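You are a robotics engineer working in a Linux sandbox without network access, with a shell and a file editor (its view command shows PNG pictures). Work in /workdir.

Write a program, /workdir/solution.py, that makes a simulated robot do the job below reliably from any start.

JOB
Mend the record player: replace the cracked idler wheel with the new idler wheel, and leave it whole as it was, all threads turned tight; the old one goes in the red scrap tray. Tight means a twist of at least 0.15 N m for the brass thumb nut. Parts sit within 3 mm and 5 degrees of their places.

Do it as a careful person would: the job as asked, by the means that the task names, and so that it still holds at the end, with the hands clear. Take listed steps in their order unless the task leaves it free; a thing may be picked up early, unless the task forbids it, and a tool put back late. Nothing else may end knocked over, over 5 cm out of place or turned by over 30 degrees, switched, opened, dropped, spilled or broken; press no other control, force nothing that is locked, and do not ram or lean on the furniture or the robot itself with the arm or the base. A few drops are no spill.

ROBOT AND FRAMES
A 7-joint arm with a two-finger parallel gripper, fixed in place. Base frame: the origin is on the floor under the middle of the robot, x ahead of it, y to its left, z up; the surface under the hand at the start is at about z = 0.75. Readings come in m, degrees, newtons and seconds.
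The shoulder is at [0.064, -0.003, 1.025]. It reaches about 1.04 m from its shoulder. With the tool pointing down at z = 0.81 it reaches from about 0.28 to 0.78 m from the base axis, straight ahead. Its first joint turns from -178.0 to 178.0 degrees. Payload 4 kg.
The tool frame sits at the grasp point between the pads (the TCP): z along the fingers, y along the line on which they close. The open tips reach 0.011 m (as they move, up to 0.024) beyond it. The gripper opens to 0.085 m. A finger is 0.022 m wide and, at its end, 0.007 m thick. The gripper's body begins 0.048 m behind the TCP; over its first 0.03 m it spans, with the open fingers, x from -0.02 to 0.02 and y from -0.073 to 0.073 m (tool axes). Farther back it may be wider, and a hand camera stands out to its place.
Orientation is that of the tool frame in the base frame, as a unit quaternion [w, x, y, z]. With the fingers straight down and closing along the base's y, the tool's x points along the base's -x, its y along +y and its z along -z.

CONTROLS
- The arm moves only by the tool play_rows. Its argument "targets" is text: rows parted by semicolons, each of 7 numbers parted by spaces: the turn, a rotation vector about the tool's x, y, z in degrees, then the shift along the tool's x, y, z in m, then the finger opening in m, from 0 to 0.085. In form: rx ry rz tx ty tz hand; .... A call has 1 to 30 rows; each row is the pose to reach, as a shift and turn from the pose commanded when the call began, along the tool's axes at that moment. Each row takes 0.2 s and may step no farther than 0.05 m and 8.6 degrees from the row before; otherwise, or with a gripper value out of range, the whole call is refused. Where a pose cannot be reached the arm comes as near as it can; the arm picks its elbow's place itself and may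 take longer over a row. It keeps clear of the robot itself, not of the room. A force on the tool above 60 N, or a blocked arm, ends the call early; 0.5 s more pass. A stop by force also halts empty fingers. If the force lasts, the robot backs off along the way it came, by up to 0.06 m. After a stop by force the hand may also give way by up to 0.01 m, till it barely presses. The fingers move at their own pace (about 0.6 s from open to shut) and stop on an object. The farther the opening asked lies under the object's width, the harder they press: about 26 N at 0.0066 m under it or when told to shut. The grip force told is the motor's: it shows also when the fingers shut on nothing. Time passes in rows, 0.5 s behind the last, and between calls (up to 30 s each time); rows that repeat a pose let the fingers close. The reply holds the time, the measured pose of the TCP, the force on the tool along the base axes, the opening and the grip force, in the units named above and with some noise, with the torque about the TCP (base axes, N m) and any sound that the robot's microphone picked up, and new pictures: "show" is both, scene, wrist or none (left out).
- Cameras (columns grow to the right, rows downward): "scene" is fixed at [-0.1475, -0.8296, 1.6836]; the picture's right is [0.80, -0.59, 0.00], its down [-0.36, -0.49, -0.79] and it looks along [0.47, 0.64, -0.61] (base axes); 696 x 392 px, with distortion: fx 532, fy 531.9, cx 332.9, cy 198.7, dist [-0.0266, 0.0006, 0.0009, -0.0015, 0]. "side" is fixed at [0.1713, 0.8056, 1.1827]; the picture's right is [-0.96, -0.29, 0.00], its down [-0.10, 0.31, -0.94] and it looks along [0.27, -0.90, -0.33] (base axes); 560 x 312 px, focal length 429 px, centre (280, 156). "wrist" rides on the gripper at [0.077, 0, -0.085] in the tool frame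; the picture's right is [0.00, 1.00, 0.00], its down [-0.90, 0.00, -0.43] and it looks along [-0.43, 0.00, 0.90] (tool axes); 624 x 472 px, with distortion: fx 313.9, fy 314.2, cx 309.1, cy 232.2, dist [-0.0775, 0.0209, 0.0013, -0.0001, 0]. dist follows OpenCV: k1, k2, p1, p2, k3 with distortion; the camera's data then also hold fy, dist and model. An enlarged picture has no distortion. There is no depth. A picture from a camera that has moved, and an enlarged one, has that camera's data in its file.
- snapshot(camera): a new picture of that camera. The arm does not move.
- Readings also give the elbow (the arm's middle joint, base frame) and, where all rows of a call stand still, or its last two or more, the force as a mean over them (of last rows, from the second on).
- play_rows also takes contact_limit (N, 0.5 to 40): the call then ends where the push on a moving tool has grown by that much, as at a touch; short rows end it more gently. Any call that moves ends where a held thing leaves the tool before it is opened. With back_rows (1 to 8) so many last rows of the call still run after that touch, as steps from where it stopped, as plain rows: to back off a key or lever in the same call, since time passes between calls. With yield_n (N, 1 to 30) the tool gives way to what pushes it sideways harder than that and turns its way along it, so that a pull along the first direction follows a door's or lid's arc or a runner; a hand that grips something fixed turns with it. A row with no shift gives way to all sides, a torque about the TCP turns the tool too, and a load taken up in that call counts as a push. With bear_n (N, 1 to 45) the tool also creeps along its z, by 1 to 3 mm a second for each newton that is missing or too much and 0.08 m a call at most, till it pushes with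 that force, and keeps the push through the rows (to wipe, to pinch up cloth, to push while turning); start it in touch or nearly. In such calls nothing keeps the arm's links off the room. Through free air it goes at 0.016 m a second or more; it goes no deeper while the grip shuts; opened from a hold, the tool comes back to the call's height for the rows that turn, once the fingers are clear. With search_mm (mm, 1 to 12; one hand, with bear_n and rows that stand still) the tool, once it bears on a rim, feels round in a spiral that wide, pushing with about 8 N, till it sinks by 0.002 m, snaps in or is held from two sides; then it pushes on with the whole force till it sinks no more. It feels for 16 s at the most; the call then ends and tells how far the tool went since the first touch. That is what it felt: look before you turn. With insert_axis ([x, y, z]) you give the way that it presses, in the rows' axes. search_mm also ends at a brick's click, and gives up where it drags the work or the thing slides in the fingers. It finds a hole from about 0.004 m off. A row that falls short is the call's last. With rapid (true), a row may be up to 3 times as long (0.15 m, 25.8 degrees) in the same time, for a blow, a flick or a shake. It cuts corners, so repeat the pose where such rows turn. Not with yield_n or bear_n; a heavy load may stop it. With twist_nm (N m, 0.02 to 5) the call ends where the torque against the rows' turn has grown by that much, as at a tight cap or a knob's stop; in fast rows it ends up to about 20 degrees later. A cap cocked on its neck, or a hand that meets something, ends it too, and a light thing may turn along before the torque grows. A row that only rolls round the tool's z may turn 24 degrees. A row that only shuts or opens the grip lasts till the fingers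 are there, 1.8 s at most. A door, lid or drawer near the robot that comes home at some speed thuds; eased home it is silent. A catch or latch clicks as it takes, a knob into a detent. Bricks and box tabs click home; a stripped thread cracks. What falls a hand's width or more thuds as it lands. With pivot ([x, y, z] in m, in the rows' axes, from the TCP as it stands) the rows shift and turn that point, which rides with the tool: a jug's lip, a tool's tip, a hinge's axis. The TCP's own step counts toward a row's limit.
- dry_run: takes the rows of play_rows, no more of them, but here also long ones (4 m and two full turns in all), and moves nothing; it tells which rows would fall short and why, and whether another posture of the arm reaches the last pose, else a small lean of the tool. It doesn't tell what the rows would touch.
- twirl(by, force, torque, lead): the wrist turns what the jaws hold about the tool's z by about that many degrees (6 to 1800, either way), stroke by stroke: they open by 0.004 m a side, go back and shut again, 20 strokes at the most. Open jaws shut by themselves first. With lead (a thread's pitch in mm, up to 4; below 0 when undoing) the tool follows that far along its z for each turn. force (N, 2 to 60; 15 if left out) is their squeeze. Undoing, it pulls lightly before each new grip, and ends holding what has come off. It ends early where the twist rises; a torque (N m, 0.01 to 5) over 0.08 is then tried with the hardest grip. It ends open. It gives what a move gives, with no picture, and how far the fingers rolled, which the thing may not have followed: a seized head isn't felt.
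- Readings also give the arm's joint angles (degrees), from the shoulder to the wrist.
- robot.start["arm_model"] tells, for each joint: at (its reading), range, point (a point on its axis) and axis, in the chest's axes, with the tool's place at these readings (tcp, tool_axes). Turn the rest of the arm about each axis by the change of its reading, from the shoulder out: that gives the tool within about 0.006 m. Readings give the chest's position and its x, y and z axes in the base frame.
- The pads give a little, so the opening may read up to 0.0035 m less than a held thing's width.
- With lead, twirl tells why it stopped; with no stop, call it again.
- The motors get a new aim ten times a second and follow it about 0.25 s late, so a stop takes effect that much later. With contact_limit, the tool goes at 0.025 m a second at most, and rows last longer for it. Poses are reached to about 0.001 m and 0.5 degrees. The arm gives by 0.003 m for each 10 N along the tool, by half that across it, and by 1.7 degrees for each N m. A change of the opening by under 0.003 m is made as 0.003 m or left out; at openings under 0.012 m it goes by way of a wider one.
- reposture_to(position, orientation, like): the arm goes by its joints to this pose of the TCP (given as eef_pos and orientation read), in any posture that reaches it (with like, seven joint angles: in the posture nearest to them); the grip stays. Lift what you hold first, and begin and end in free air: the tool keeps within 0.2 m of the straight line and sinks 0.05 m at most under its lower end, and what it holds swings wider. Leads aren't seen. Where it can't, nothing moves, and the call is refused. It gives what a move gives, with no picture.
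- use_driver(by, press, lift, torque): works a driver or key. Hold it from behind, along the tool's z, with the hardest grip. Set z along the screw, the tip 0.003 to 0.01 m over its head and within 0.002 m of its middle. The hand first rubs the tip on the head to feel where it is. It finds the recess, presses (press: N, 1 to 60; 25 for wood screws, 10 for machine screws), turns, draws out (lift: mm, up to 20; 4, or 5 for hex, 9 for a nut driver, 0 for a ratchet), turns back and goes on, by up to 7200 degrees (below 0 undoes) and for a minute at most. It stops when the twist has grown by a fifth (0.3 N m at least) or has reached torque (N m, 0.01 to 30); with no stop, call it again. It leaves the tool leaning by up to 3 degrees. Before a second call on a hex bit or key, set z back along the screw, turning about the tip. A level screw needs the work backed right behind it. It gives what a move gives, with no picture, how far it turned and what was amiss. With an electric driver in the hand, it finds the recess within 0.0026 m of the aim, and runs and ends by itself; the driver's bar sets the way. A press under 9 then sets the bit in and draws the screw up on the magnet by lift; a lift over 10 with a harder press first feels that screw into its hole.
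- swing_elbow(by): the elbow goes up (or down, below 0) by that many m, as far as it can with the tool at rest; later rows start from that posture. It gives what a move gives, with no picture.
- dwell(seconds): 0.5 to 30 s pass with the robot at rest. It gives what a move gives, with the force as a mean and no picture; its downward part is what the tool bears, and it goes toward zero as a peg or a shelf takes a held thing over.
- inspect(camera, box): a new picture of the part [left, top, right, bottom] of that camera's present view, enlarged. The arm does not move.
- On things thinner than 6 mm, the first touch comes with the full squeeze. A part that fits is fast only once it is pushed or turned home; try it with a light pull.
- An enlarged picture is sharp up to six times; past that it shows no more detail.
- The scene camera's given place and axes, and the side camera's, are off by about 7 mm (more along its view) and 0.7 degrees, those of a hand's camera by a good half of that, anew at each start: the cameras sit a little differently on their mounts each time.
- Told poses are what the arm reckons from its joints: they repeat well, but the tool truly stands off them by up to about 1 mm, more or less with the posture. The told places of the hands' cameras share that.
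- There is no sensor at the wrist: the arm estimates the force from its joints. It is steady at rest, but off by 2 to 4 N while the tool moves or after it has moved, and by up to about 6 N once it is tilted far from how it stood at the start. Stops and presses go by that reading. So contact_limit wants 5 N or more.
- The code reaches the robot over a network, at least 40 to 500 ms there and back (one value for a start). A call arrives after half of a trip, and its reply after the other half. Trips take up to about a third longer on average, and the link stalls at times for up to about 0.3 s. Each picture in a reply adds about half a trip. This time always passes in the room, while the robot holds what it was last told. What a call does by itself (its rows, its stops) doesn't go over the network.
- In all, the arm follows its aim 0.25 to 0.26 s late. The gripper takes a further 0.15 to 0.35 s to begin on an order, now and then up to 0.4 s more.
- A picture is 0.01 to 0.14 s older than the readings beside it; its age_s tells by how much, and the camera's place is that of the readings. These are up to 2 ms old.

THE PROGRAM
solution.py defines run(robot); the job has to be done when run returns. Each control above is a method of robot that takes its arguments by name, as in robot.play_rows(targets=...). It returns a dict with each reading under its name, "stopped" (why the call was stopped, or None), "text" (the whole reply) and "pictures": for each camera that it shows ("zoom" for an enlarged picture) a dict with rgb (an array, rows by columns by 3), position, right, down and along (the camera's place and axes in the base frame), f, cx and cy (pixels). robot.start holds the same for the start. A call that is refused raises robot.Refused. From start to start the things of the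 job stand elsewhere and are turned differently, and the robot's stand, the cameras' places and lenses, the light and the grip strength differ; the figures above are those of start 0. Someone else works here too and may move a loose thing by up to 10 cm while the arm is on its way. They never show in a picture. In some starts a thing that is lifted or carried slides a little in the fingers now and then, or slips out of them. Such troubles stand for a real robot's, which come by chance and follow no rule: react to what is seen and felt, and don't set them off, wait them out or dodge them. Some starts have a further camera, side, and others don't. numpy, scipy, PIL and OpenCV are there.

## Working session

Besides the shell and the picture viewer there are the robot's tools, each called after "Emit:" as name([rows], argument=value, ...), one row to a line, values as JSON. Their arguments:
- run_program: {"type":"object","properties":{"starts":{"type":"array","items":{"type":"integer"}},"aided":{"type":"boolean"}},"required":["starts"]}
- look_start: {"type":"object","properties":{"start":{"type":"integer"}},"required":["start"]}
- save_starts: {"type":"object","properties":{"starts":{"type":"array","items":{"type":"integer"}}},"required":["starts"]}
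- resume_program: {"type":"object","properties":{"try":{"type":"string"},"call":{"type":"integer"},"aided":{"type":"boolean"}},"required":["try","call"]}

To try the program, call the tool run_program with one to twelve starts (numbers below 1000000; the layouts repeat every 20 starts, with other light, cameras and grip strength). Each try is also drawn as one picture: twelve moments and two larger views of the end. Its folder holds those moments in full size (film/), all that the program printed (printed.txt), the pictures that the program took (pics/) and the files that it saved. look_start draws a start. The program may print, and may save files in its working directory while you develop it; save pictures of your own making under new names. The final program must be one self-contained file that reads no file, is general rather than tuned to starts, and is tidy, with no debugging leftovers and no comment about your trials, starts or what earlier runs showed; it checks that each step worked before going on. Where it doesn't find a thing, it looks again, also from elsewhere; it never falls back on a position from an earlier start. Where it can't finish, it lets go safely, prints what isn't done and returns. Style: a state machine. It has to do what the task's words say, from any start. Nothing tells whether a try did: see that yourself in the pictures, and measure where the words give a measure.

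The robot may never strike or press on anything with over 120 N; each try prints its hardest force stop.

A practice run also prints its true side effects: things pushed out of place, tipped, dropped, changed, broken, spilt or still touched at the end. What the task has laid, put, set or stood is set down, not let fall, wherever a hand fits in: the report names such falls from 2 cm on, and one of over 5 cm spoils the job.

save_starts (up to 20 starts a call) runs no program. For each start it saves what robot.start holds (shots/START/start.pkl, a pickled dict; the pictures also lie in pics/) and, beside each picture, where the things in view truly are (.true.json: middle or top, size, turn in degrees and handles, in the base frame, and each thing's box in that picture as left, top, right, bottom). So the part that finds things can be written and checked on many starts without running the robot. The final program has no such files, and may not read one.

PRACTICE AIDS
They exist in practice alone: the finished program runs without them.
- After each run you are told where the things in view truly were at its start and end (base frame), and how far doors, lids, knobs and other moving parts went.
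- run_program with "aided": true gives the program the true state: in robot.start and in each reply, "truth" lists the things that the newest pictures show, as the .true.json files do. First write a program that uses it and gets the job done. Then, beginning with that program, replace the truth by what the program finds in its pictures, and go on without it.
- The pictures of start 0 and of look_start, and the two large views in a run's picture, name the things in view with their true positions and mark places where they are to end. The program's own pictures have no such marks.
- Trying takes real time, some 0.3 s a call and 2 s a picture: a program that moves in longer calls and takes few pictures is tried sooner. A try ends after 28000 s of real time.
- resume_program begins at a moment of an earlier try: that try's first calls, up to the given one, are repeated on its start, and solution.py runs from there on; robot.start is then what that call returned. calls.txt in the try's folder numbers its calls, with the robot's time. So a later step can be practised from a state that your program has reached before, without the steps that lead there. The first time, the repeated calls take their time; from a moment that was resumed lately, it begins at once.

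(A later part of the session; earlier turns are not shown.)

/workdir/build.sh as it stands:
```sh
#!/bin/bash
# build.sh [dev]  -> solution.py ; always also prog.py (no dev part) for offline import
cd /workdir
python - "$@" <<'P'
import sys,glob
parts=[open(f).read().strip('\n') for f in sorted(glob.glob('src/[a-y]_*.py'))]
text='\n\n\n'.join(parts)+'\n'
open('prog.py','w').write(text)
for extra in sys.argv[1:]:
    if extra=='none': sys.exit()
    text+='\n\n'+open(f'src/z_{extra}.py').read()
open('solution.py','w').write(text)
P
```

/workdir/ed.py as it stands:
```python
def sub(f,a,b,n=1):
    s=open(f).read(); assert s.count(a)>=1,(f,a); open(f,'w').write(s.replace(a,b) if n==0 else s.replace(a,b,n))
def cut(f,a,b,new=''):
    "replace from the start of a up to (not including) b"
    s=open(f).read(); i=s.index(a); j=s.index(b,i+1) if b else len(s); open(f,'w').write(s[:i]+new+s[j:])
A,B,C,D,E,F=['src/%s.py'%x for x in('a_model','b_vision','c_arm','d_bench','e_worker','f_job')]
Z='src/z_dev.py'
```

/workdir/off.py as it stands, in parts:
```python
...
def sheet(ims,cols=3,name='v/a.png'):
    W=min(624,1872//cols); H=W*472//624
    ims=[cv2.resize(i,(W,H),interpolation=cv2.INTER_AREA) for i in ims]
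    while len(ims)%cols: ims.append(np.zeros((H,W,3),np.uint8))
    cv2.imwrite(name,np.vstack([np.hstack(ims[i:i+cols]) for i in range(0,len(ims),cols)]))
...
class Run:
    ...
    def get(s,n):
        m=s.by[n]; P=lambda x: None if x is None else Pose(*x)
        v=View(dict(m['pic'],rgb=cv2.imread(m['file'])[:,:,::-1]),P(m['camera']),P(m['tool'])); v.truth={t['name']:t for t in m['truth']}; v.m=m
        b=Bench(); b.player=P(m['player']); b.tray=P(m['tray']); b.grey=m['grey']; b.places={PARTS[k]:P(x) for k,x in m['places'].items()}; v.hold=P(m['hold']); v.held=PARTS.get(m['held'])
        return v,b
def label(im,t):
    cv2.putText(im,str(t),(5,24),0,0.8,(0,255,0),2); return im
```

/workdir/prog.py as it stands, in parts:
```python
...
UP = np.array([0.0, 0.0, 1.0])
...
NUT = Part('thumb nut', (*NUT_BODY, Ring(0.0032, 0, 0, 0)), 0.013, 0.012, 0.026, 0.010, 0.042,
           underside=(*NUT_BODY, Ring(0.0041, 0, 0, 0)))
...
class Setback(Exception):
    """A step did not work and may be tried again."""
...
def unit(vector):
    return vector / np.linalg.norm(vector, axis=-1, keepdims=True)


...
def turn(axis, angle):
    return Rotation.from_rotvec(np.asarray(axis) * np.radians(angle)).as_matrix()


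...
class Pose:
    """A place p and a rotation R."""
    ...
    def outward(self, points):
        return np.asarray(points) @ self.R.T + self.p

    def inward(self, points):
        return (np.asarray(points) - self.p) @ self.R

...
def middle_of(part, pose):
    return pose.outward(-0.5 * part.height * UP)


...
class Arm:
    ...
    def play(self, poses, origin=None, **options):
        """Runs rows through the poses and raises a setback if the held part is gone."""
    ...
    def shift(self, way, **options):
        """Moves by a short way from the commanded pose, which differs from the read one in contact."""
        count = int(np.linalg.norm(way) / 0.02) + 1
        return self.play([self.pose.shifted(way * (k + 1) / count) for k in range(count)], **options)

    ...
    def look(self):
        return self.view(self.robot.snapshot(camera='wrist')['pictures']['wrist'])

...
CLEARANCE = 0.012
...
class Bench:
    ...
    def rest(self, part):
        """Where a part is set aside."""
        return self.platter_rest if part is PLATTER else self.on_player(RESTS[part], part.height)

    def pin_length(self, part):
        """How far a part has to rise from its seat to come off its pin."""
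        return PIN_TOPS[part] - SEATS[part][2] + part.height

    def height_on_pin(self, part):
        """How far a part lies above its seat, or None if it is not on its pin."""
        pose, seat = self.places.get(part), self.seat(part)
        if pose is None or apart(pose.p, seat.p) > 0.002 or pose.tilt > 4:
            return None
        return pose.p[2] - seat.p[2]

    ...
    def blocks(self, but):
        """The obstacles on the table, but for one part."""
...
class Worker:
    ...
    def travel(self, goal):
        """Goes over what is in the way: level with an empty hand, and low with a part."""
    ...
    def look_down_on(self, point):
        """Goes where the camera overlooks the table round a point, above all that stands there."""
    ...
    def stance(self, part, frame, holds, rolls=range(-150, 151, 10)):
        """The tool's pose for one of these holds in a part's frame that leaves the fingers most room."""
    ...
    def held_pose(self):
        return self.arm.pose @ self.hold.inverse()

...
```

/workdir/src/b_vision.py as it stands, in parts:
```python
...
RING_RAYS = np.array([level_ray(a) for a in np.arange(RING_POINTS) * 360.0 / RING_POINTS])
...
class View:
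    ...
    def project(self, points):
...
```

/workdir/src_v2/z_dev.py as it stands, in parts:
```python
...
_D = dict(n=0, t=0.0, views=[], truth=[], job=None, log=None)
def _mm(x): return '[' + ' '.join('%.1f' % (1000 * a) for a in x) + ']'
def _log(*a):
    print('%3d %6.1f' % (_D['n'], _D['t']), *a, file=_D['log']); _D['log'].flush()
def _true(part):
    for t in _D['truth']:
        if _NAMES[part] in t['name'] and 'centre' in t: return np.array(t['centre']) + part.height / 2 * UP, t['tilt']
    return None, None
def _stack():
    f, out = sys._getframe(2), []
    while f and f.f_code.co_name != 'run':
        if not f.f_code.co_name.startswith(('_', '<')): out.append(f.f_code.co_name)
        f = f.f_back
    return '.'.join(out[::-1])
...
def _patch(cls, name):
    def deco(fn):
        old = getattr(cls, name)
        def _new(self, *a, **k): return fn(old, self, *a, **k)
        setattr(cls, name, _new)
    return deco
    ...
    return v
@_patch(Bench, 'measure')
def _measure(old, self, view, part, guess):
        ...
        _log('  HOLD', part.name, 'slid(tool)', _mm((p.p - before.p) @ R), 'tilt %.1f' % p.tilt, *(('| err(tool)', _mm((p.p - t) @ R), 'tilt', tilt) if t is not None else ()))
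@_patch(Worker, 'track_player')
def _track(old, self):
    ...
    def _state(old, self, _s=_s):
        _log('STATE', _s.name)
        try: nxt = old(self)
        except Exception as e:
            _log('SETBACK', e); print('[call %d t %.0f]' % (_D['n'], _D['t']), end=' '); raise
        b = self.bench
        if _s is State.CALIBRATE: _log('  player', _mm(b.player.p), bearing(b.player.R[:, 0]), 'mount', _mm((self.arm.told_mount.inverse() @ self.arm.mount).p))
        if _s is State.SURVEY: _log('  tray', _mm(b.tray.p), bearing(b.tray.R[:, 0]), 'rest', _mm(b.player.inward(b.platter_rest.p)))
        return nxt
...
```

```bash
cd /workdir; cat > src/z_drop.py <<'E'
# ---- drop test (development only): lets parts go in mid carry to exercise the recovery ----
import random
MAX_SETBACKS = 10
_DROP = dict(left=None, rng=None)
_DROPS = {'REMOVE_NUT': 3, 'REMOVE_CAP': 3}
_STOP = 'scrap_old_wheel'
@_patch(Arm, 'follow')
def _follow(old, self, route):
    st = _stack(); state = st.split('.')[0].upper(); part = self.held
    if _DROP['rng'] is None: _DROP['rng'] = random.Random(int(1e4 * abs(self.pose.p).sum()) + int(self.lens.focal[0] * 100)); _DROP['left'] = dict(_DROPS)
    rng = _DROP['rng']
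    if st.startswith(_STOP): raise KeyboardInterrupt
    if not (part and st.endswith('bring_over.travel') and _DROP['left'].get(state)): return old(self, route)
    _DROP['left'][state] -= 1
    j = _D['job']; b = j.bench; w = j.worker
    seat = b.seat(part).p; way = unit((b.rest(part).p - seat) * (1, 1, 0)) @ turn(UP, rng.uniform(-25, 25))
    out = rng.choice([rng.uniform(0.019, 0.026), rng.uniform(0.085, 0.091), rng.uniform(0.005, 0.016)] if part is NUT else [rng.uniform(0.025, 0.029), rng.uniform(0.004, 0.009)])
    at = seat + out * way + (b.pin_length(part) + CLEARANCE) * UP
    w.travel(w.stance(part, Pose(at), [w.hold])); start = self.pose.p
    self.held = None; self.opening = part.width + 0.006
    self.play([Pose(start + s * way, self.pose.R) for s in (0.0005, 0.001, 0.002, 0.004)])
    self.shift(0.05 * UP); w.look_down_on(start); self.look(); t, tilt = _true(part)
    rel = lambda p: None if p is None else _mm(b.player.inward(p))
    _log('  DROP', part.name, 'at', rel(start), '->', rel(t), 'tilt', tilt); print('DROP', part.name[:6], rel(t), tilt)
    if tilt is not None and tilt > 15: _DROP['left'][state] = 0
    raise Setback('test')
_run2 = run
def run(robot):
    try: _run2(robot)
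    except KeyboardInterrupt: pass
E
python - <<'E'
from ed import *
sub(Z,"""    if t is not None: return""","""    if t is not None: return""") if 0 else None
sub(Z,"return np.array(t['centre']) + part.height / 2 * UP, t['tilt']","return np.array(t['centre']), t['tilt']")
cut(Z,"@_patch(Bench, 'measure')","@_patch(Worker, 'track_player')",'''@_patch(Worker, 'sighting_near')
def _near(old, self, part, guess):
    m = old(self, part, guess); _D['last'] = _D.get('last', []) + [m and (round(float(m.support), 2), round(m.pose.tilt))]; return m
@_patch(Worker, 'look_at')
def _look_at(old, self, part):
    before = self.bench.places[part]; _D['last'] = []; ok = old(self, part); t, tilt = _true(part); p = self.bench.places.get(part)
    _log('  LOOK', part.name, ok, _D['last'], *(('moved', _mm(p.p - before.p), 'tilt %.1f' % p.tilt, 'pin', self.bench.height_on_pin(part) and round(1000 * self.bench.height_on_pin(part), 1)) if ok else ()), *(('| err', _mm(middle_of(part, p if ok else before) - t), 'tilt', tilt) if t is not None else ()))
    return ok
@_patch(Worker, 'pick_out')
def _pick_out(old, self, view, part, point, reach):
    _D['last'] = []; ok = old(self, view, part, point, reach); t, tilt = _true(part); p = self.bench.places.get(part)
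    _log('  PICK', part.name, ok, _D['last'], p and _mm(middle_of(part, p)), p and round(p.tilt), *(('| true', _mm(t), tilt) if t is not None else ()))
    return ok
@_patch(Worker, 'check_hold')
def _check_hold(old, self):
    before = self.held_pose(); part = self.arm.held
    try: old(self)
    finally:
        p = self.held_pose(); t, tilt = _true(part); R = self.arm.pose.R
        _log('  HOLD', part.name, 'slid(tool)', _mm((p.p - before.p) @ R), 'tilt %.1f' % p.tilt, *(('| err(tool)', _mm((middle_of(part, p) - t) @ R), 'tilt', tilt) if t is not None else ()))
''')
sub(Z,"_log('SETBACK', e); print('[call %d t %.0f]' % (_D['n'], _D['t']), end=' '); raise","_log('SETBACK', e); print('[%d]' % _D['n'], end=' '); raise")
E
./build.sh dev drop; cat anom.py
```

```text
# anom.py PREFIX : unusual lines in the logs of a batch
import sys,glob,re,numpy as np
def vec(s): return np.array([float(x) for x in s.split()])
for d in sorted(glob.glob(f'runs/{sys.argv[1]}_start*'),key=lambda d:int(d.split('start')[1])):
    out=[]; state=''; lo=1
    for l in open(d+'/log.txt'):
        l=l.rstrip(); bad=False
        if 'STATE' in l: state=l.split()[-1]
        if 'SETBACK' in l or 'REFUSED' in l or ('PICK' in l and state!='SURVEY'): bad=True
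        if '  LOOK' in l:
            m=re.search(r'moved \[([^]]*)\]',l); e=re.search(r'err \[([^]]*)\]',l); s=re.search(r'(True|False) \[([^]]*)\]',l)
            bad='False' in l or np.linalg.norm(vec(m.group(1))[:2])>2.5 or (e and np.linalg.norm(vec(e.group(1)))>2.6) or max(vec(s.group(2).replace(',',' ')))<0.6
        if '  HOLD' in l:
            m=re.search(r'slid\(tool\) \[([^]]*)\] tilt (\S+)',l); e=re.search(r'err\(tool\) \[([^]]*)\] tilt (\S+)',l)
            bad=np.linalg.norm(vec(m.group(1)))>2 or float(m.group(2))>3 or (e and (np.linalg.norm(vec(e.group(1))[:2])>1.7 or abs(vec(e.group(1))[2])>2.8 or float(e.group(2))>3))
        if '  TRACK' in l:
            m=re.search(r'TRACK \[([^]]*)\].*support (\S+)',l); bad=np.linalg.norm(vec(m.group(1)))>1.2 or float(m.group(2))<0.55
        if 'search_mm' in l or 'too hard' in l or 'thud' in l or 'crack\'' in l: bad=True; l=re.sub(r' F \[.*q \[[^]]*\]','',l); l=re.sub(r' \S*\.(\S+\.\S+) ',r' \1 ',l)
        if bad: out.append(re.sub(' +',' ',l)[:int(sys.argv[2]) if len(sys.argv)>2 else 170])
    print('==',d[5:]); print('\n'.join(out[:14]+(['...'] if len(out)>14 else [])),end='\n' if out else '')
```

Emit:
run_program(starts=[0,3,5,12,14,17,18,19], aided=true)

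```text
start 0: the program ran to its end; ended at 765 s after 326 calls; force stops 0; side effects: none; picture: runs/017_start0/film.png
truly, at the start (base frame, m): portable record player middle [0.388, -0.012, 0.815], turned -97.0 degrees; new idler wheel middle [0.59, 0.29, 0.771], turned 180.0 degrees; record platter middle [0.399, 0.032, 0.846], turned -97.0 degrees; brass thumb nut middle [0.399, 0.032, 0.873], turned -97.0 degrees; red scrap tray top [0.582, -0.27, 0.754], turned -109.0 degrees; spares board middle [0.59, 0.29, 0.762], turned -90.0 degrees
truly, at the end (base frame, m): portable record player middle [0.387, -0.012, 0.815], turned -98.0 degrees; new idler wheel middle [0.59, 0.29, 0.771], turned 180.0 degrees; record platter middle [0.401, 0.283, 0.771], turned -65.0 degrees; white keeper cap middle [0.348, -0.036, 0.828], turned 179.0 degrees; brass thumb nut middle [0.426, -0.079, 0.826], turned 69.0 degrees; cracked idler wheel middle [0.352, 0.002, 0.83], turned -98.0 degrees; red scrap tray top [0.582, -0.27, 0.754], turned -109.0 degrees; red scrap tray middle [0.582, -0.27, 0.764], turned -109.0 degrees; record player leaflet middle [0.762, 0.042, 0.883], turned -91.0 degrees
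DROP thumb  [36.1 10.8 46.3] 90
[64] Could not take off the thumb nut: test
DROP keeper [73.8 -41.9 8.3] 87
[133] Could not take off the keeper cap: test
[169] Could not take off the keeper cap: the keeper cap does not show from close by
[188] Could not take off the keeper cap: the fingers did not close on the keeper cap
[206] Could not take off the keeper cap: the keeper cap does not show from close by
[225] Could not take off the keeper cap: the keeper cap does not show from close by
[244] Could not take off the keeper cap: the keeper cap does not show from close by
[267] Could not take off the keeper cap: the keeper cap does not show from close by
[286] Could not take off the keeper cap: the keeper cap does not show from close by
[305] Could not take off the keeper cap: the keeper cap does not show from close by
[324] Could not take off the keeper cap: the keeper cap does not show from close by
Not done: take off the keeper cap; put the cracked wheel in the scrap tray; fit the new wheel; press the keeper cap on; put the platter back; put the thumb nut on the spindle; turn the thumb nut tight
calls 326 sim 765 real 1026

start 3: the program ran to its end; ended at 511 s after 199 calls; force stops 0; side effects: none; picture: runs/017_start3/film.png
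truly, at the start (base frame, m): portable record player middle [0.377, 0.442, 0.815], turned -41.0 degrees; new idler wheel middle [0.286, 0.717, 0.771], turned -134.0 degrees; record platter middle [0.347, 0.476, 0.846], turned -41.0 degrees; brass thumb nut middle [0.347, 0.476, 0.873], turned -41.0 degrees; red scrap tray top [0.618, 0.296, 0.754], turned -52.0 degrees
truly, at the end (base frame, m): portable record player middle [0.377, 0.442, 0.815], turned -41.0 degrees; new idler wheel middle [0.286, 0.717, 0.771], turned -134.0 degrees; record platter middle [0.138, 0.612, 0.771], turned -17.0 degrees; white keeper cap middle [0.404, 0.393, 0.826], turned -144.0 degrees; brass thumb nut middle [0.457, 0.445, 0.826], turned 8.0 degrees; cracked idler wheel middle [0.345, 0.421, 0.83], turned -44.0 degrees; red scrap tray middle [0.618, 0.296, 0.764], turned -52.0 degrees; record player leaflet middle [0.597, 0.625, 0.883], turned -47.0 degrees; spares board middle [0.286, 0.717, 0.762], turned -44.0 degrees
DROP thumb  [110.8 13.0 5.8] 180
[62] Could not take off the thumb nut: test
DROP keeper [47.2 -29.7 22.8] 87
[162] Could not take off the keeper cap: test
calls 199 sim 510 real 689

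start 5: the program ran to its end; ended at 456 s after 168 calls; force stops 0; side effects: none; picture: runs/017_start5/film.png
truly, at the start (base frame, m): portable record player middle [0.485, -0.067, 0.815], turned -85.0 degrees; new idler wheel middle [0.589, 0.2, 0.771], turned 175.0 degrees; record platter middle [0.486, -0.022, 0.846], turned -85.0 degrees; brass thumb nut middle [0.486, -0.022, 0.873], turned -85.0 degrees; red scrap tray top [0.591, -0.364, 0.754], turned -95.0 degrees; red scrap tray middle [0.591, -0.364, 0.764], turned -95.0 degrees
truly, at the end (base frame, m): portable record player middle [0.485, -0.067, 0.815], turned -85.0 degrees; new idler wheel middle [0.589, 0.2, 0.771], turned 175.0 degrees; record platter middle [0.406, 0.219, 0.771], turned -50.0 degrees; white keeper cap middle [0.471, -0.122, 0.826], turned -108.0 degrees; brass thumb nut middle [0.536, -0.126, 0.826], turned 119.0 degrees; cracked idler wheel middle [0.447, -0.061, 0.83], turned -83.0 degrees; red scrap tray top [0.591, -0.364, 0.754], turned -95.0 degrees; record player leaflet middle [0.76, -0.06, 0.883], turned -90.0 degrees; red scrap tray middle [0.591, -0.364, 0.764], turned -95.0 degrees; spares board middle [0.589, 0.2, 0.762], turned -95.0 degrees
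DROP thumb  [28.1 8.7 46.5] 40
[64] Could not take off the thumb nut: test
DROP keeper [46.3 -36.4 23.5] 87
[132] Could not take off the keeper cap: test
calls 168 sim 456 real 611

start 12: the program ran to its end; ended at 520 s after 218 calls; force stops 0; side effects: none; picture: runs/017_start12/film.png
truly, at the start (base frame, m): portable record player middle [0.426, 0.007, 0.815], turned -86.0 degrees; new idler wheel middle [0.582, 0.258, 0.771], turned -177.0 degrees; record platter middle [0.428, 0.052, 0.846], turned -86.0 degrees; brass thumb nut middle [0.428, 0.052, 0.873], turned -86.0 degrees; red scrap tray top [0.564, -0.295, 0.754], turned -77.0 degrees
truly, at the end (base frame, m): portable record player middle [0.426, 0.007, 0.815], turned -86.0 degrees; new idler wheel middle [0.582, 0.258, 0.771], turned -177.0 degrees; record platter middle [0.381, 0.288, 0.771], turned -52.0 degrees; white keeper cap middle [0.404, -0.016, 0.828], turned -139.0 degrees; brass thumb nut middle [0.482, -0.049, 0.826], turned 23.0 degrees; cracked idler wheel middle [0.388, 0.014, 0.83], turned -86.0 degrees; red scrap tray top [0.564, -0.295, 0.754], turned -77.0 degrees; record player leaflet middle [0.76, -0.01, 0.883], turned -90.0 degrees; red scrap tray middle [0.564, -0.295, 0.764], turned -77.0 degrees
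DROP thumb  [87.4 70.6 6.9] 180
[62] Could not take off the thumb nut: test
DROP keeper [66.8 -28.3 8.9] 87
[149] Could not take off the keeper cap: test
[160] Could not take off the keeper cap: the fingers met something beside the keeper cap
[167] Could not take off the keeper cap: the fingers met something beside the keeper cap
[174] Could not take off the keeper cap: the fingers met something beside the keeper cap
[181] Could not take off the keeper cap: the fingers met something beside the keeper cap
[188] Could not take off the keeper cap: the fingers met something beside the keeper cap
[195] Could not take off the keeper cap: the fingers met something beside the keeper cap
[202] Could not take off the keeper cap: the fingers met something beside the keeper cap
[209] Could not take off the keeper cap: the fingers met something beside the keeper cap
[216] Could not take off the keeper cap: the fingers met something beside the keeper cap
Not done: take off the keeper cap; put the cracked wheel in the scrap tray; fit the new wheel; press the keeper cap on; put the platter back; put the thumb nut on the spindle; turn the thumb nut tight
calls 218 sim 520 real 687

start 14: the program ran to its end; ended at 470 s after 187 calls; force stops 0; side effects: none; picture: runs/017_start14/film.png
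truly, at the start (base frame, m): portable record player middle [0.383, -0.105, 0.815], turned -84.0 degrees; new idler wheel middle [0.632, 0.198, 0.771], turned -162.0 degrees; record platter middle [0.383, -0.06, 0.846], turned -84.0 degrees; brass thumb nut middle [0.383, -0.06, 0.873], turned -84.0 degrees; red scrap tray top [0.564, -0.358, 0.754], turned -79.0 degrees; red scrap tray middle [0.564, -0.358, 0.764], turned -79.0 degrees
truly, at the end (base frame, m): portable record player middle [0.383, -0.105, 0.815], turned -84.0 degrees; new idler wheel middle [0.632, 0.198, 0.771], turned -162.0 degrees; record platter middle [0.364, 0.189, 0.771], turned -42.0 degrees; white keeper cap middle [0.367, -0.159, 0.826], turned -57.0 degrees; brass thumb nut middle [0.439, -0.159, 0.826], turned 29.0 degrees; cracked idler wheel middle [0.345, -0.099, 0.83], turned -86.0 degrees; red scrap tray top [0.564, -0.358, 0.754], turned -79.0 degrees; red scrap tray middle [0.564, -0.358, 0.764], turned -79.0 degrees; record player leaflet middle [0.768, -0.106, 0.883], turned -92.0 degrees
DROP thumb  [31.9 21.7 46.2] 90
[63] Could not take off the thumb nut: test
[79] Could not take off the thumb nut: the thumb nut left the fingers
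DROP keeper [48.6 -46.7 23.2] 87
[150] Could not take off the keeper cap: test
calls 187 sim 470 real 706

start 17: the program ran to its end; ended at 541 s after 192 calls; force stops 0; side effects: none; picture: runs/017_start17/film.png
truly, at the start (base frame, m): portable record player middle [0.377, -0.025, 0.815], turned -86.0 degrees; new idler wheel middle [0.586, 0.249, 0.771], turned 175.0 degrees; record platter middle [0.379, 0.021, 0.846], turned -86.0 degrees; brass thumb nut middle [0.379, 0.021, 0.873], turned -86.0 degrees; red scrap tray top [0.564, -0.315, 0.754], turned -69.0 degrees; red scrap tray middle [0.564, -0.315, 0.764], turned -69.0 degrees
truly, at the end (base frame, m): portable record player middle [0.377, -0.025, 0.815], turned -86.0 degrees; new idler wheel middle [0.586, 0.249, 0.771], turned 175.0 degrees; record platter middle [0.358, 0.261, 0.771], turned -49.0 degrees; white keeper cap middle [0.361, -0.079, 0.826], turned -126.0 degrees; brass thumb nut middle [0.424, -0.085, 0.826], turned 58.0 degrees; cracked idler wheel middle [0.339, -0.018, 0.83], turned -97.0 degrees; red scrap tray top [0.564, -0.315, 0.754], turned -69.0 degrees; red scrap tray middle [0.564, -0.315, 0.764], turned -69.0 degrees; record player leaflet middle [0.76, -0.01, 0.883], turned -90.0 degrees; spares board middle [0.586, 0.249, 0.762], turned -95.0 degrees
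DROP thumb  [50.4 21.6 39.5] 180
[64] Could not take off the thumb nut: test
[75] Could not take off the thumb nut: row 6 steps farther than a row can; nothing moved
While recovering: row 7 steps farther than a row can; nothing moved
[76] Could not take off the thumb nut: row 7 steps farther than a row can; nothing moved
[77] Could not take off the thumb nut: row 8 steps farther than a row can; nothing moved
While recovering: row 10 steps farther than a row can; nothing moved
[78] Could not take off the thumb nut: row 10 steps farther than a row can; nothing moved
DROP keeper [66.0 -38.1 8.5] 89
[147] Could not take off the keeper cap: test
calls 186 sim 540 real 725

start 18: the program ran to its end; ended at 511 s after 170 calls; force stops 0; side effects: none; picture: runs/017_start18/film.png
truly, at the start (base frame, m): portable record player middle [0.424, 0.298, 0.815], turned -48.0 degrees; new idler wheel middle [0.35, 0.543, 0.771], turned -134.0 degrees; record platter middle [0.397, 0.335, 0.846], turned -48.0 degrees; brass thumb nut middle [0.397, 0.335, 0.873], turned -48.0 degrees; red scrap tray top [0.699, 0.167, 0.754], turned -48.0 degrees; spares board middle [0.35, 0.543, 0.762], turned -44.0 degrees
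truly, at the end (base frame, m): portable record player middle [0.424, 0.298, 0.815], turned -48.0 degrees; new idler wheel middle [0.35, 0.543, 0.771], turned -134.0 degrees; record platter middle [0.173, 0.601, 0.771], turned -17.0 degrees; white keeper cap middle [0.446, 0.247, 0.826], turned -78.0 degrees; brass thumb nut middle [0.502, 0.288, 0.826], turned 20.0 degrees; cracked idler wheel middle [0.39, 0.28, 0.83], turned -48.0 degrees; red scrap tray top [0.699, 0.167, 0.754], turned -48.0 degrees; red scrap tray middle [0.699, 0.167, 0.764], turned -48.0 degrees; record player leaflet middle [0.644, 0.499, 0.883], turned -45.0 degrees; spares board middle [0.35, 0.543, 0.762], turned -44.0 degrees
DROP thumb  [21.4 27.6 46.8] 90
[64] Could not take off the thumb nut: test
DROP keeper [70.7 -26.4 8.8] 89
[133] Could not take off the keeper cap: test
calls 170 sim 510 real 672

start 19: the program ran to its end; ended at 704 s after 259 calls; force stops 0; side effects: none; picture: runs/017_start19/film.png
truly, at the start (base frame, m): portable record player middle [0.339, 0.404, 0.815], turned -35.0 degrees; new idler wheel middle [0.227, 0.668, 0.771], turned -125.0 degrees; record platter middle [0.305, 0.434, 0.846], turned -35.0 degrees; brass thumb nut middle [0.305, 0.434, 0.873], turned -35.0 degrees; red scrap tray top [0.593, 0.27, 0.754], turned -46.0 degrees
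truly, at the end (base frame, m): portable record player middle [0.34, 0.404, 0.815], turned -34.0 degrees; new idler wheel middle [0.227, 0.668, 0.771], turned -125.0 degrees; record platter middle [0.445, 0.125, 0.771], turned -87.0 degrees; white keeper cap middle [0.373, 0.359, 0.826], turned -70.0 degrees; brass thumb nut middle [0.419, 0.415, 0.826], turned 57.0 degrees; cracked idler wheel middle [0.311, 0.38, 0.83], turned -33.0 degrees; red scrap tray top [0.593, 0.27, 0.754], turned -46.0 degrees; red scrap tray middle [0.593, 0.27, 0.764], turned -46.0 degrees; record player leaflet middle [0.529, 0.623, 0.883], turned -43.0 degrees; spares board middle [0.227, 0.668, 0.762], turned -35.0 degrees
DROP thumb  [38.0 14.3 46.4] 90
[64] Could not take off the thumb nut: test
[113] Could not take off the thumb nut: the thumb nut left the fingers
[142] Could not take off the thumb nut: the thumb nut left the fingers
DROP keeper [47.6 -39.2 23.4] 87
[222] Could not take off the keeper cap: test
calls 259 sim 704 real 971
```

```bash
cd /workdir; cat lg.sh; grep -E "LOOK|PICK|SETB|DROP|HOLD" runs/017_start0/log.txt | awk '$1>=132 && $1<=210' | cut -c1-190; echo; ./lg.sh 017_start12 149 167 170
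```

```text
#!/bin/bash
# lg.sh DIR FROM TO : log lines for calls in range, shortened
awk -v a=$2 -v b=$3 '$1>=a && $1<=b' runs/$1/log.txt | sed -e 's/the force on the tool changed by as much as was asked.*/CONTACT/' -e "s/'contact_limit': /cl/" -e 's/ q \[[^]]*\]//' -e 's/hover_over\.//; s/take\.straddle\./str./; s/\.follow\.play//; s/\.shift\.play//; s/remove_[a-z]*\.//; s/fit_[a-z_]*\.//; s/scrap_old_wheel\.//' | cut -c1-${4:-190}
133  383.4   DROP keeper cap at [62.0 -43.0 62.8] -> [73.8 -41.9 8.3] tilt 87
133  383.4 SETBACK test
137  385.9   PICK keeper cap True [(0.78, 90)] [466.9 -180.5 757.7] 90 | true [348.0 -36.0 828.0] 87
140  404.2   LOOK keeper cap False [None] | err [117.9 -144.5 -70.3] tilt 87
146  409.6   PICK keeper cap True [(0.69, 95), (0.68, 95), (0.75, 95)] [470.1 -159.5 828.2] 95 | true [349.0 -36.0 828.0] 87
149  434.9   LOOK keeper cap True [(0.51, 126)] moved [-5.1 -14.0 -8.2] tilt 126.1 pin None | err [115.8 -138.7 -4.8] tilt 87
152  438.1   LOOK keeper cap False [None] | err [115.8 -138.7 -4.8] tilt 87
160  444.1   PICK keeper cap True [(0.62, 106), (0.51, 91), (0.59, 93), (0.49, 106), (0.57, 90)] [476.4 -160.9 843.7] 106 | true [349.0 -36.0 828.0] 87
163  470.2   LOOK keeper cap True [(0.75, 88)] moved [-11.3 -3.1 -14.3] tilt 87.7 pin None | err [122.9 -122.5 -0.6] tilt 87
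166  475.9   LOOK keeper cap True [(0.76, 90)] moved [4.9 2.4 -0.0] tilt 90.1 pin None | err [120.8 -125.5 -0.3] tilt 87
169  481.4   LOOK keeper cap True [(0.76, 88)] moved [-3.7 -2.5 0.0] tilt 88.0 pin None | err [124.1 -122.6 -0.6] tilt 87
169  481.4 SETBACK the keeper cap does not show from close by
173  488.2   LOOK keeper cap True [(0.79, 90)] moved [3.6 2.6 0.0] tilt 90.2 pin None | err [120.8 -125.4 -0.3] tilt 87
176  493.9   LOOK keeper cap True [(0.72, 85)] moved [-9.1 -21.0 1.0] tilt 85.5 pin None | err [118.6 -141.0 0.2] tilt 87
179  499.4   LOOK keeper cap True [(0.57, 131)] moved [0.1 17.1 -8.9] tilt 130.5 pin None | err [118.6 -125.4 -4.2] tilt 87
182  502.6   LOOK keeper cap True [(0.59, 131)] moved [0.4 2.9 -3.2] tilt 130.9 pin None | err [119.0 -122.5 -7.4] tilt 87
188  510.5 SETBACK the fingers did not close on the keeper cap
191  512.6   LOOK keeper cap True [(0.77, 88)] moved [8.3 0.3 11.2] tilt 88.2 pin None | err [120.5 -126.1 -0.5] tilt 87
194  518.2   LOOK keeper cap True [(0.78, 89)] moved [-3.4 -2.1 -0.0] tilt 89.1 pin None | err [124.0 -122.8 -0.4] tilt 87
197  523.6   LOOK keeper cap True [(0.76, 90)] moved [4.0 2.8 0.0] tilt 90.4 pin None | err [121.0 -125.4 -0.3] tilt 87
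200  529.1   LOOK keeper cap True [(0.77, 88)] moved [-4.1 -2.6 -0.0] tilt 88.0 pin None | err [123.9 -122.7 -0.6] tilt 87
203  534.6   LOOK keeper cap True [(0.78, 90)] moved [4.1 2.4 0.0] tilt 90.4 pin None | err [121.0 -125.6 -0.3] tilt 87
206  540.0   LOOK keeper cap True [(0.76, 88)] moved [-4.0 -2.5 -0.0] tilt 88.4 pin None | err [124.9 -122.8 -0.5] tilt 87
206  540.0 SETBACK the keeper cap does not show from close by
210  546.9   LOOK keeper cap True [(0.77, 91)] moved [3.6 2.6 -0.0] tilt 90.5 pin None | err [121.6 -125.4 -0.3] tilt 87

149  423.7   DROP keeper cap at [58.8 -31.1 63.1] -> [66.8 -28.3 8.9] tilt 87
149  423.7 SETBACK test
150  425.4 attempt.recover.rise_to.move 3  [430.5 -8.9 1099.0] F [-0.2, -0.8, -0.1] g 0.0851 0.1  
150  425.4 STATE REMOVE_CAP
151  426.7 set_aside.str.search.lookouts.look_down_on.move 3  [460.2 -9.8 1068.9] F [-0.5, -0.8, 1.3] g 0.0851 0.1  
153  426.7   PICK keeper cap True [(0.78, 88)] [404.2 -15.8 826.8] 88 | true [404.0 -16.0 828.0] 87
154  446.0 set_aside.str.travel 11  [406.9 -19.3 1069.1] F [1.5, -0.6, 1.1] g 0.0343 0.1  
155  448.3 set_aside.str.travel.move 8  [406.6 -20.2 872.6] F [1.1, -0.4, 1.8] g 0.0343 0.1  
156  448.3   LOOK keeper cap True [(0.9, 88)] moved [-0.1 0.4 -0.0] tilt 88.3 pin None | err [0.1 0.6 -1.1] tilt 87
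157  449.9 set_aside.str.move 2  [406.6 -18.7 873.0] F [0.1, -0.5, 1.6] g 0.0343 0.1  
158  451.9 set_aside.str.feel 2 {cl6.0} [405.8 -18.3 855.3] F [-0.2, -0.2, 2.5] g 0.0343 0.5 stopped in row 2: CONTACT
159  452.8 set_aside.str.feel 1  [406.0 -18.5 855.2] F [-0.5, -0.5, 3.6] g 0.0343 1.0  
160  453.7 set_aside.str.feel 1  [405.9 -18.6 855.3] F [-0.1, -0.6, 1.4] g 0.0343 0.0  
160  453.7 SETBACK the fingers met something beside the keeper cap
161  455.1 attempt.recover.rise_to.move 3  [406.2 -18.8 885.2] F [-0.8, 0.5, 0.6] g 0.0343 0.1  
161  455.1 STATE REMOVE_CAP
162  456.2 set_aside.str.travel.move 2  [406.4 -18.8 872.9] F [0.3, 0.4, 2.0] g 0.0343 0.0  
163  456.2   LOOK keeper cap True [(0.92, 88)] moved [-0.1 0.4 0.0] tilt 88.1 pin None | err [0.1 1.0 -1.1] tilt 87
164  457.8 set_aside.str.move 2  [406.2 -18.5 873.3] F [0.6, 0.3, 2.1] g 0.0343 0.1  
165  459.8 set_aside.str.feel 2 {cl6.0} [406.5 -18.0 855.1] F [0.7, 0.3, 2.7] g 0.0343 0.2 stopped in row 2: CONTACT
166  460.7 set_aside.str.feel 1  [406.8 -18.4 855.0] F [0.0, 0.0, 5.9] g 0.0343 0.0  
167  461.6 set_aside.str.feel 1  [405.8 -18.8 855.2] F [0.7, -0.9, 1.8] g 0.0343 0.0  
167  461.6 SETBACK the fingers met something beside the keeper cap
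```

```bash
cd /workdir; grep -E "LOOK|PICK|SETB|DROP|HOLD|right|close_on" runs/017_start19/log.txt | awk '$1>=63 && $1<=175' | sed -E 's/remove_nut.set_aside.//; s/ +/ /g' | cut -c1-200; echo;  grep -E "LOOK|PICK|SETB|DROP|HOLD|right|close_on" runs/017_start14/log.txt | awk '$1>=63 && $1<=100' | sed -E 's/remove_nut.set_aside.//; s/ +/ /g' | cut -c1-200
```

```text
 64 287.7 DROP thumb nut at [23.0 7.4 98.8] -> [38.0 14.3 46.4] tilt 90
 64 287.7 SETBACK test
 69 290.9 PICK thumb nut True [(0.51, 93), (0.52, 89)] [337.3 406.9 832.5] 89 | true [345.0 426.0 866.0] 90
 72 307.3 LOOK thumb nut False [None] | err [4.3 5.9 -33.5] tilt 90
 78 314.2 PICK thumb nut True [(0.59, 92), None, (0.46, 7)] [328.9 396.0 847.5] 92 | true [333.0 401.0 866.0] 90
 81 331.4 LOOK thumb nut False [None] | err [-4.1 -5.0 -18.5] tilt 90
 88 338.2 PICK thumb nut True [(0.47, 0), (0.53, 91), (0.49, 0), (0.48, 51)] [328.2 392.4 847.5] 91 | true [333.0 401.0 866.0] 90
 91 357.1 LOOK thumb nut False [None] | err [-4.8 -8.6 -18.5] tilt 90
 96 364.1 PICK thumb nut True [(0.45, 8), (0.47, 0)] [390.2 221.2 755.6] 0 | true [333.0 401.0 866.0] 90
 99 382.4 LOOK thumb nut False [None] | err [57.2 -179.8 -110.4] tilt 90
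105 389.4 PICK thumb nut True [(0.52, 29), (0.54, 22), (0.51, 25)] [389.1 270.4 820.2] 22 | true [333.0 401.0 866.0] 90
108 406.2 LOOK thumb nut True [(0.52, 37)] moved [0.3 -1.2 2.0] tilt 36.9 pin None | err [56.8 -130.1 -43.0] tilt 90
111 412.5 take.close_on.set_opening.play 1 [390.4 265.6 845.7] F [-1.3, -1.0, 6.4] g 0.0233 32.6 q [42, 29, 15, 113, -30, 40, -82] 
113 415.1 SETBACK the thumb nut left the fingers
120 424.4 PICK thumb nut True [(0.53, 23), (0.54, 0)] [399.9 249.0 825.6] 0 | true [333.0 402.0 866.0] 90
123 440.3 LOOK thumb nut False [None] | err [66.9 -153.0 -40.4] tilt 90
128 446.7 PICK thumb nut True [None, (0.56, 30)] [361.5 295.2 833.9] 30 | true [333.0 402.0 866.0] 90
131 466.4 LOOK thumb nut True [(0.46, 0)] moved [2.1 -5.6 6.4] tilt 0.0 pin None | err [32.7 -114.6 -26.5] tilt 90
134 474.2 LOOK thumb nut True [(0.49, 44)] moved [22.4 -14.1 -15.6] tilt 44.0 pin None | err [58.5 -131.1 -40.4] tilt 90
137 479.6 LOOK thumb nut True [(0.47, 38)] moved [-0.2 -1.3 -1.3] tilt 37.7 pin None | err [56.8 -133.1 -42.1] tilt 90
140 486.8 take.close_on.set_opening.play 1 [393.1 264.5 845.9] F [1.3, 1.1, 4.2] g 0.0233 32.6 q [6, 36, -35, 108, 12, 41, 77] 
142 489.2 take.right.travel.follow.play 22 [393.2 264.2 897.8] F [0.3, -0.6, 1.6] g 0.0 26.0 q [3, 31, -38, 104, 9, 50, 79] stopped in row 3: the held thing left the tool; the commanded pose is now th
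142 489.2 SETBACK the thumb nut left the fingers
147 497.7 PICK thumb nut False [] None None | true [331.0 406.0 866.0] 90
153 509.9 PICK thumb nut True [(0.6, 94), None, (0.58, 30)] [330.0 406.4 865.1] 94 | true [331.0 406.0 866.0] 90
156 527.3 LOOK thumb nut True [(0.71, 90)] moved [0.9 -0.5 0.9] tilt 89.6 pin None | err [-0.1 -0.0 -0.5] tilt 90
159 532.8 take.close_on.set_opening.play 1 [334.6 404.8 885.2] F [0.6, -0.9, 1.3] g 0.0257 32.9 q [42, 37, -14, 88, -1, 60, -69] 
161 537.5 take.right.travel.follow.play 13 [248.8 469.9 901.3] F [-1.1, 0.7, -2.7] g 0.0257 32.3 q [98, 56, 12, 70, 35, 89, -133] 
162 538.6 take.right.travel.move.follow.play 2 [248.4 468.8 901.2] F [-1.5, 0.4, -3.1] g 0.0257 32.9 q [98, 56, 12, 70, 35, 88, -132] 
163 540.9 take.right.feel.shift.play 3 {'contact_limit': 6.0} [248.5 468.9 875.4] F [-1.2, 0.5, -1.0] g 0.0257 32.9 q [98, 58, 12, 70, 35, 86, -134] stopped in row 3: the force on the tool changed by 
164 541.8 take.right.feel.shift.play 1 [248.5 469.0 875.0] F [-1.3, 1.1, 0.3] g 0.0257 32.1 q [98, 58, 12, 70, 35, 86, -134] 
165 542.8 take.right.feel.shift.play 1 [248.4 468.9 875.7] F [-0.5, 1.0, -1.5] g 0.0257 32.3 q [98, 58, 12, 70, 35, 86, -134] 
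166 544.0 take.right.let_go.set_opening.play 1 [248.4 469.0 875.7] F [-0.5, 1.2, -1.3] g 0.0415 0.0 q [98, 58, 12, 70, 35, 86, -134] 
167 545.2 take.right.let_go.shift.play 2 [248.7 468.6 901.8] F [-1.3, 0.4, -2.9] g 0.0415 0.0 q [98, 56, 12, 70, 35, 88, -132] 
171 553.8 LOOK thumb nut True [(0.78, 0)] moved [-4.4 3.1 -4.6] tilt 0.0 pin None | err [-0.2 0.1 -0.5] tilt 0
174 558.4 LOOK thumb nut True [(0.88, 0)] moved [-0.0 0.0 -0.0] tilt 0.0 pin None | err [-0.3 0.1 -0.5] tilt 0

 63 279.1 DROP thumb nut at [19.3 12.5 97.8] -> [31.9 21.7 46.2] tilt 90
 63 279.1 SETBACK test
 71 281.5 PICK thumb nut True [(0.58, 89), (0.47, 5), (0.51, 71), (0.5, 71), None] [410.6 -89.6 865.7] 89 | true [409.0 -89.0 866.0] 90
 74 296.8 LOOK thumb nut True [(0.68, 90)] moved [-0.9 -0.7 0.0] tilt 89.6 pin None | err [0.7 -1.3 -0.3] tilt 90
 77 301.7 take.close_on.set_opening.play 1 [412.5 -93.1 885.8] F [-1.0, 0.7, 0.6] g 0.0252 33.3 q [-42, 30, -33, 106, 12, 57, -41] 
 79 303.3 take.right.travel.follow.play 16 [412.9 -93.0 905.3] F [-0.5, 0.4, -1.0] g 0.0 26.8 q [-43, 28, -35, 105, 12, 60, -41] stopped in row 1: the held thing left the tool; the commanded pose is n
 79 303.3 SETBACK the thumb nut left the fingers
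 89 309.4 PICK thumb nut True [(0.48, 5), (0.62, 90), (0.48, 73), (0.47, 73), None] [431.7 -70.2 865.8] 90 | true [431.0 -69.0 866.0] 90
 92 326.5 LOOK thumb nut True [(0.72, 90)] moved [-0.6 -0.0 -0.0] tilt 89.6 pin None | err [0.0 -1.2 -0.3] tilt 90
 95 331.5 take.close_on.set_opening.play 1 [433.6 -73.5 884.7] F [-0.3, 0.0, 0.9] g 0.0252 33.6 q [-38, 31, -33, 104, 12, 57, -48] 
 97 336.1 take.right.travel.follow.play 15 [377.6 6.2 902.3] F [0.7, 0.5, 1.0] g 0.0252 33.5 q [31, 38, -14, 117, 49, 78, -164] 
 98 337.1 take.right.travel.move.follow.play 2 [376.4 6.5 901.1] F [0.8, -0.1, 0.8] g 0.0252 33.8 q [31, 38, -14, 117, 49, 78, -164] 
 99 339.1 take.right.feel.shift.play 3 {'contact_limit': 6.0} [375.6 6.1 875.3] F [0.9, 0.8, 2.7] g 0.0252 34.2 q [31, 42, -14, 118, 50, 76, -168] stopped in row 3: the force on the tool changed by as
100 339.8 take.right.feel.shift.play 1 [375.6 6.2 875.2] F [0.8, 0.8, 4.4] g 0.0252 34.1 q [31, 42, -14, 118, 50, 76, -168] 
```

```bash
cd /workdir; cat > q8.py <<'E'
from reg import *
def box(v,im,b):
    for blk in b.blocks(None)[:8]:
        pts=np.c_[np.sign(RING_RAYS[:,:2].round(6))*blk.half+blk.radius*RING_RAYS[:,:2],np.zeros(72)]
        for z in (0,b.player.p[2]-blk.top):
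            u=v.project(blk.frame.outward(pts+z*UP)); cv2.polylines(im,[np.int32(u*16)],True,(0,255,0) if z==0 else (0,0,255),1,cv2.LINE_AA,4)
    return im
r=Run('017_start0'); ims=[]
for n in (134,135,136,149,163,166):
    n=min(k for k in r.by if k>=n); v,b=r.get(n); ims.append(label(box(v,v.rgb[:,:,::-1].astype(np.uint8).copy(),b),n))
sheet(ims,3)
E
python q8.py
```

```text
(no output)
```

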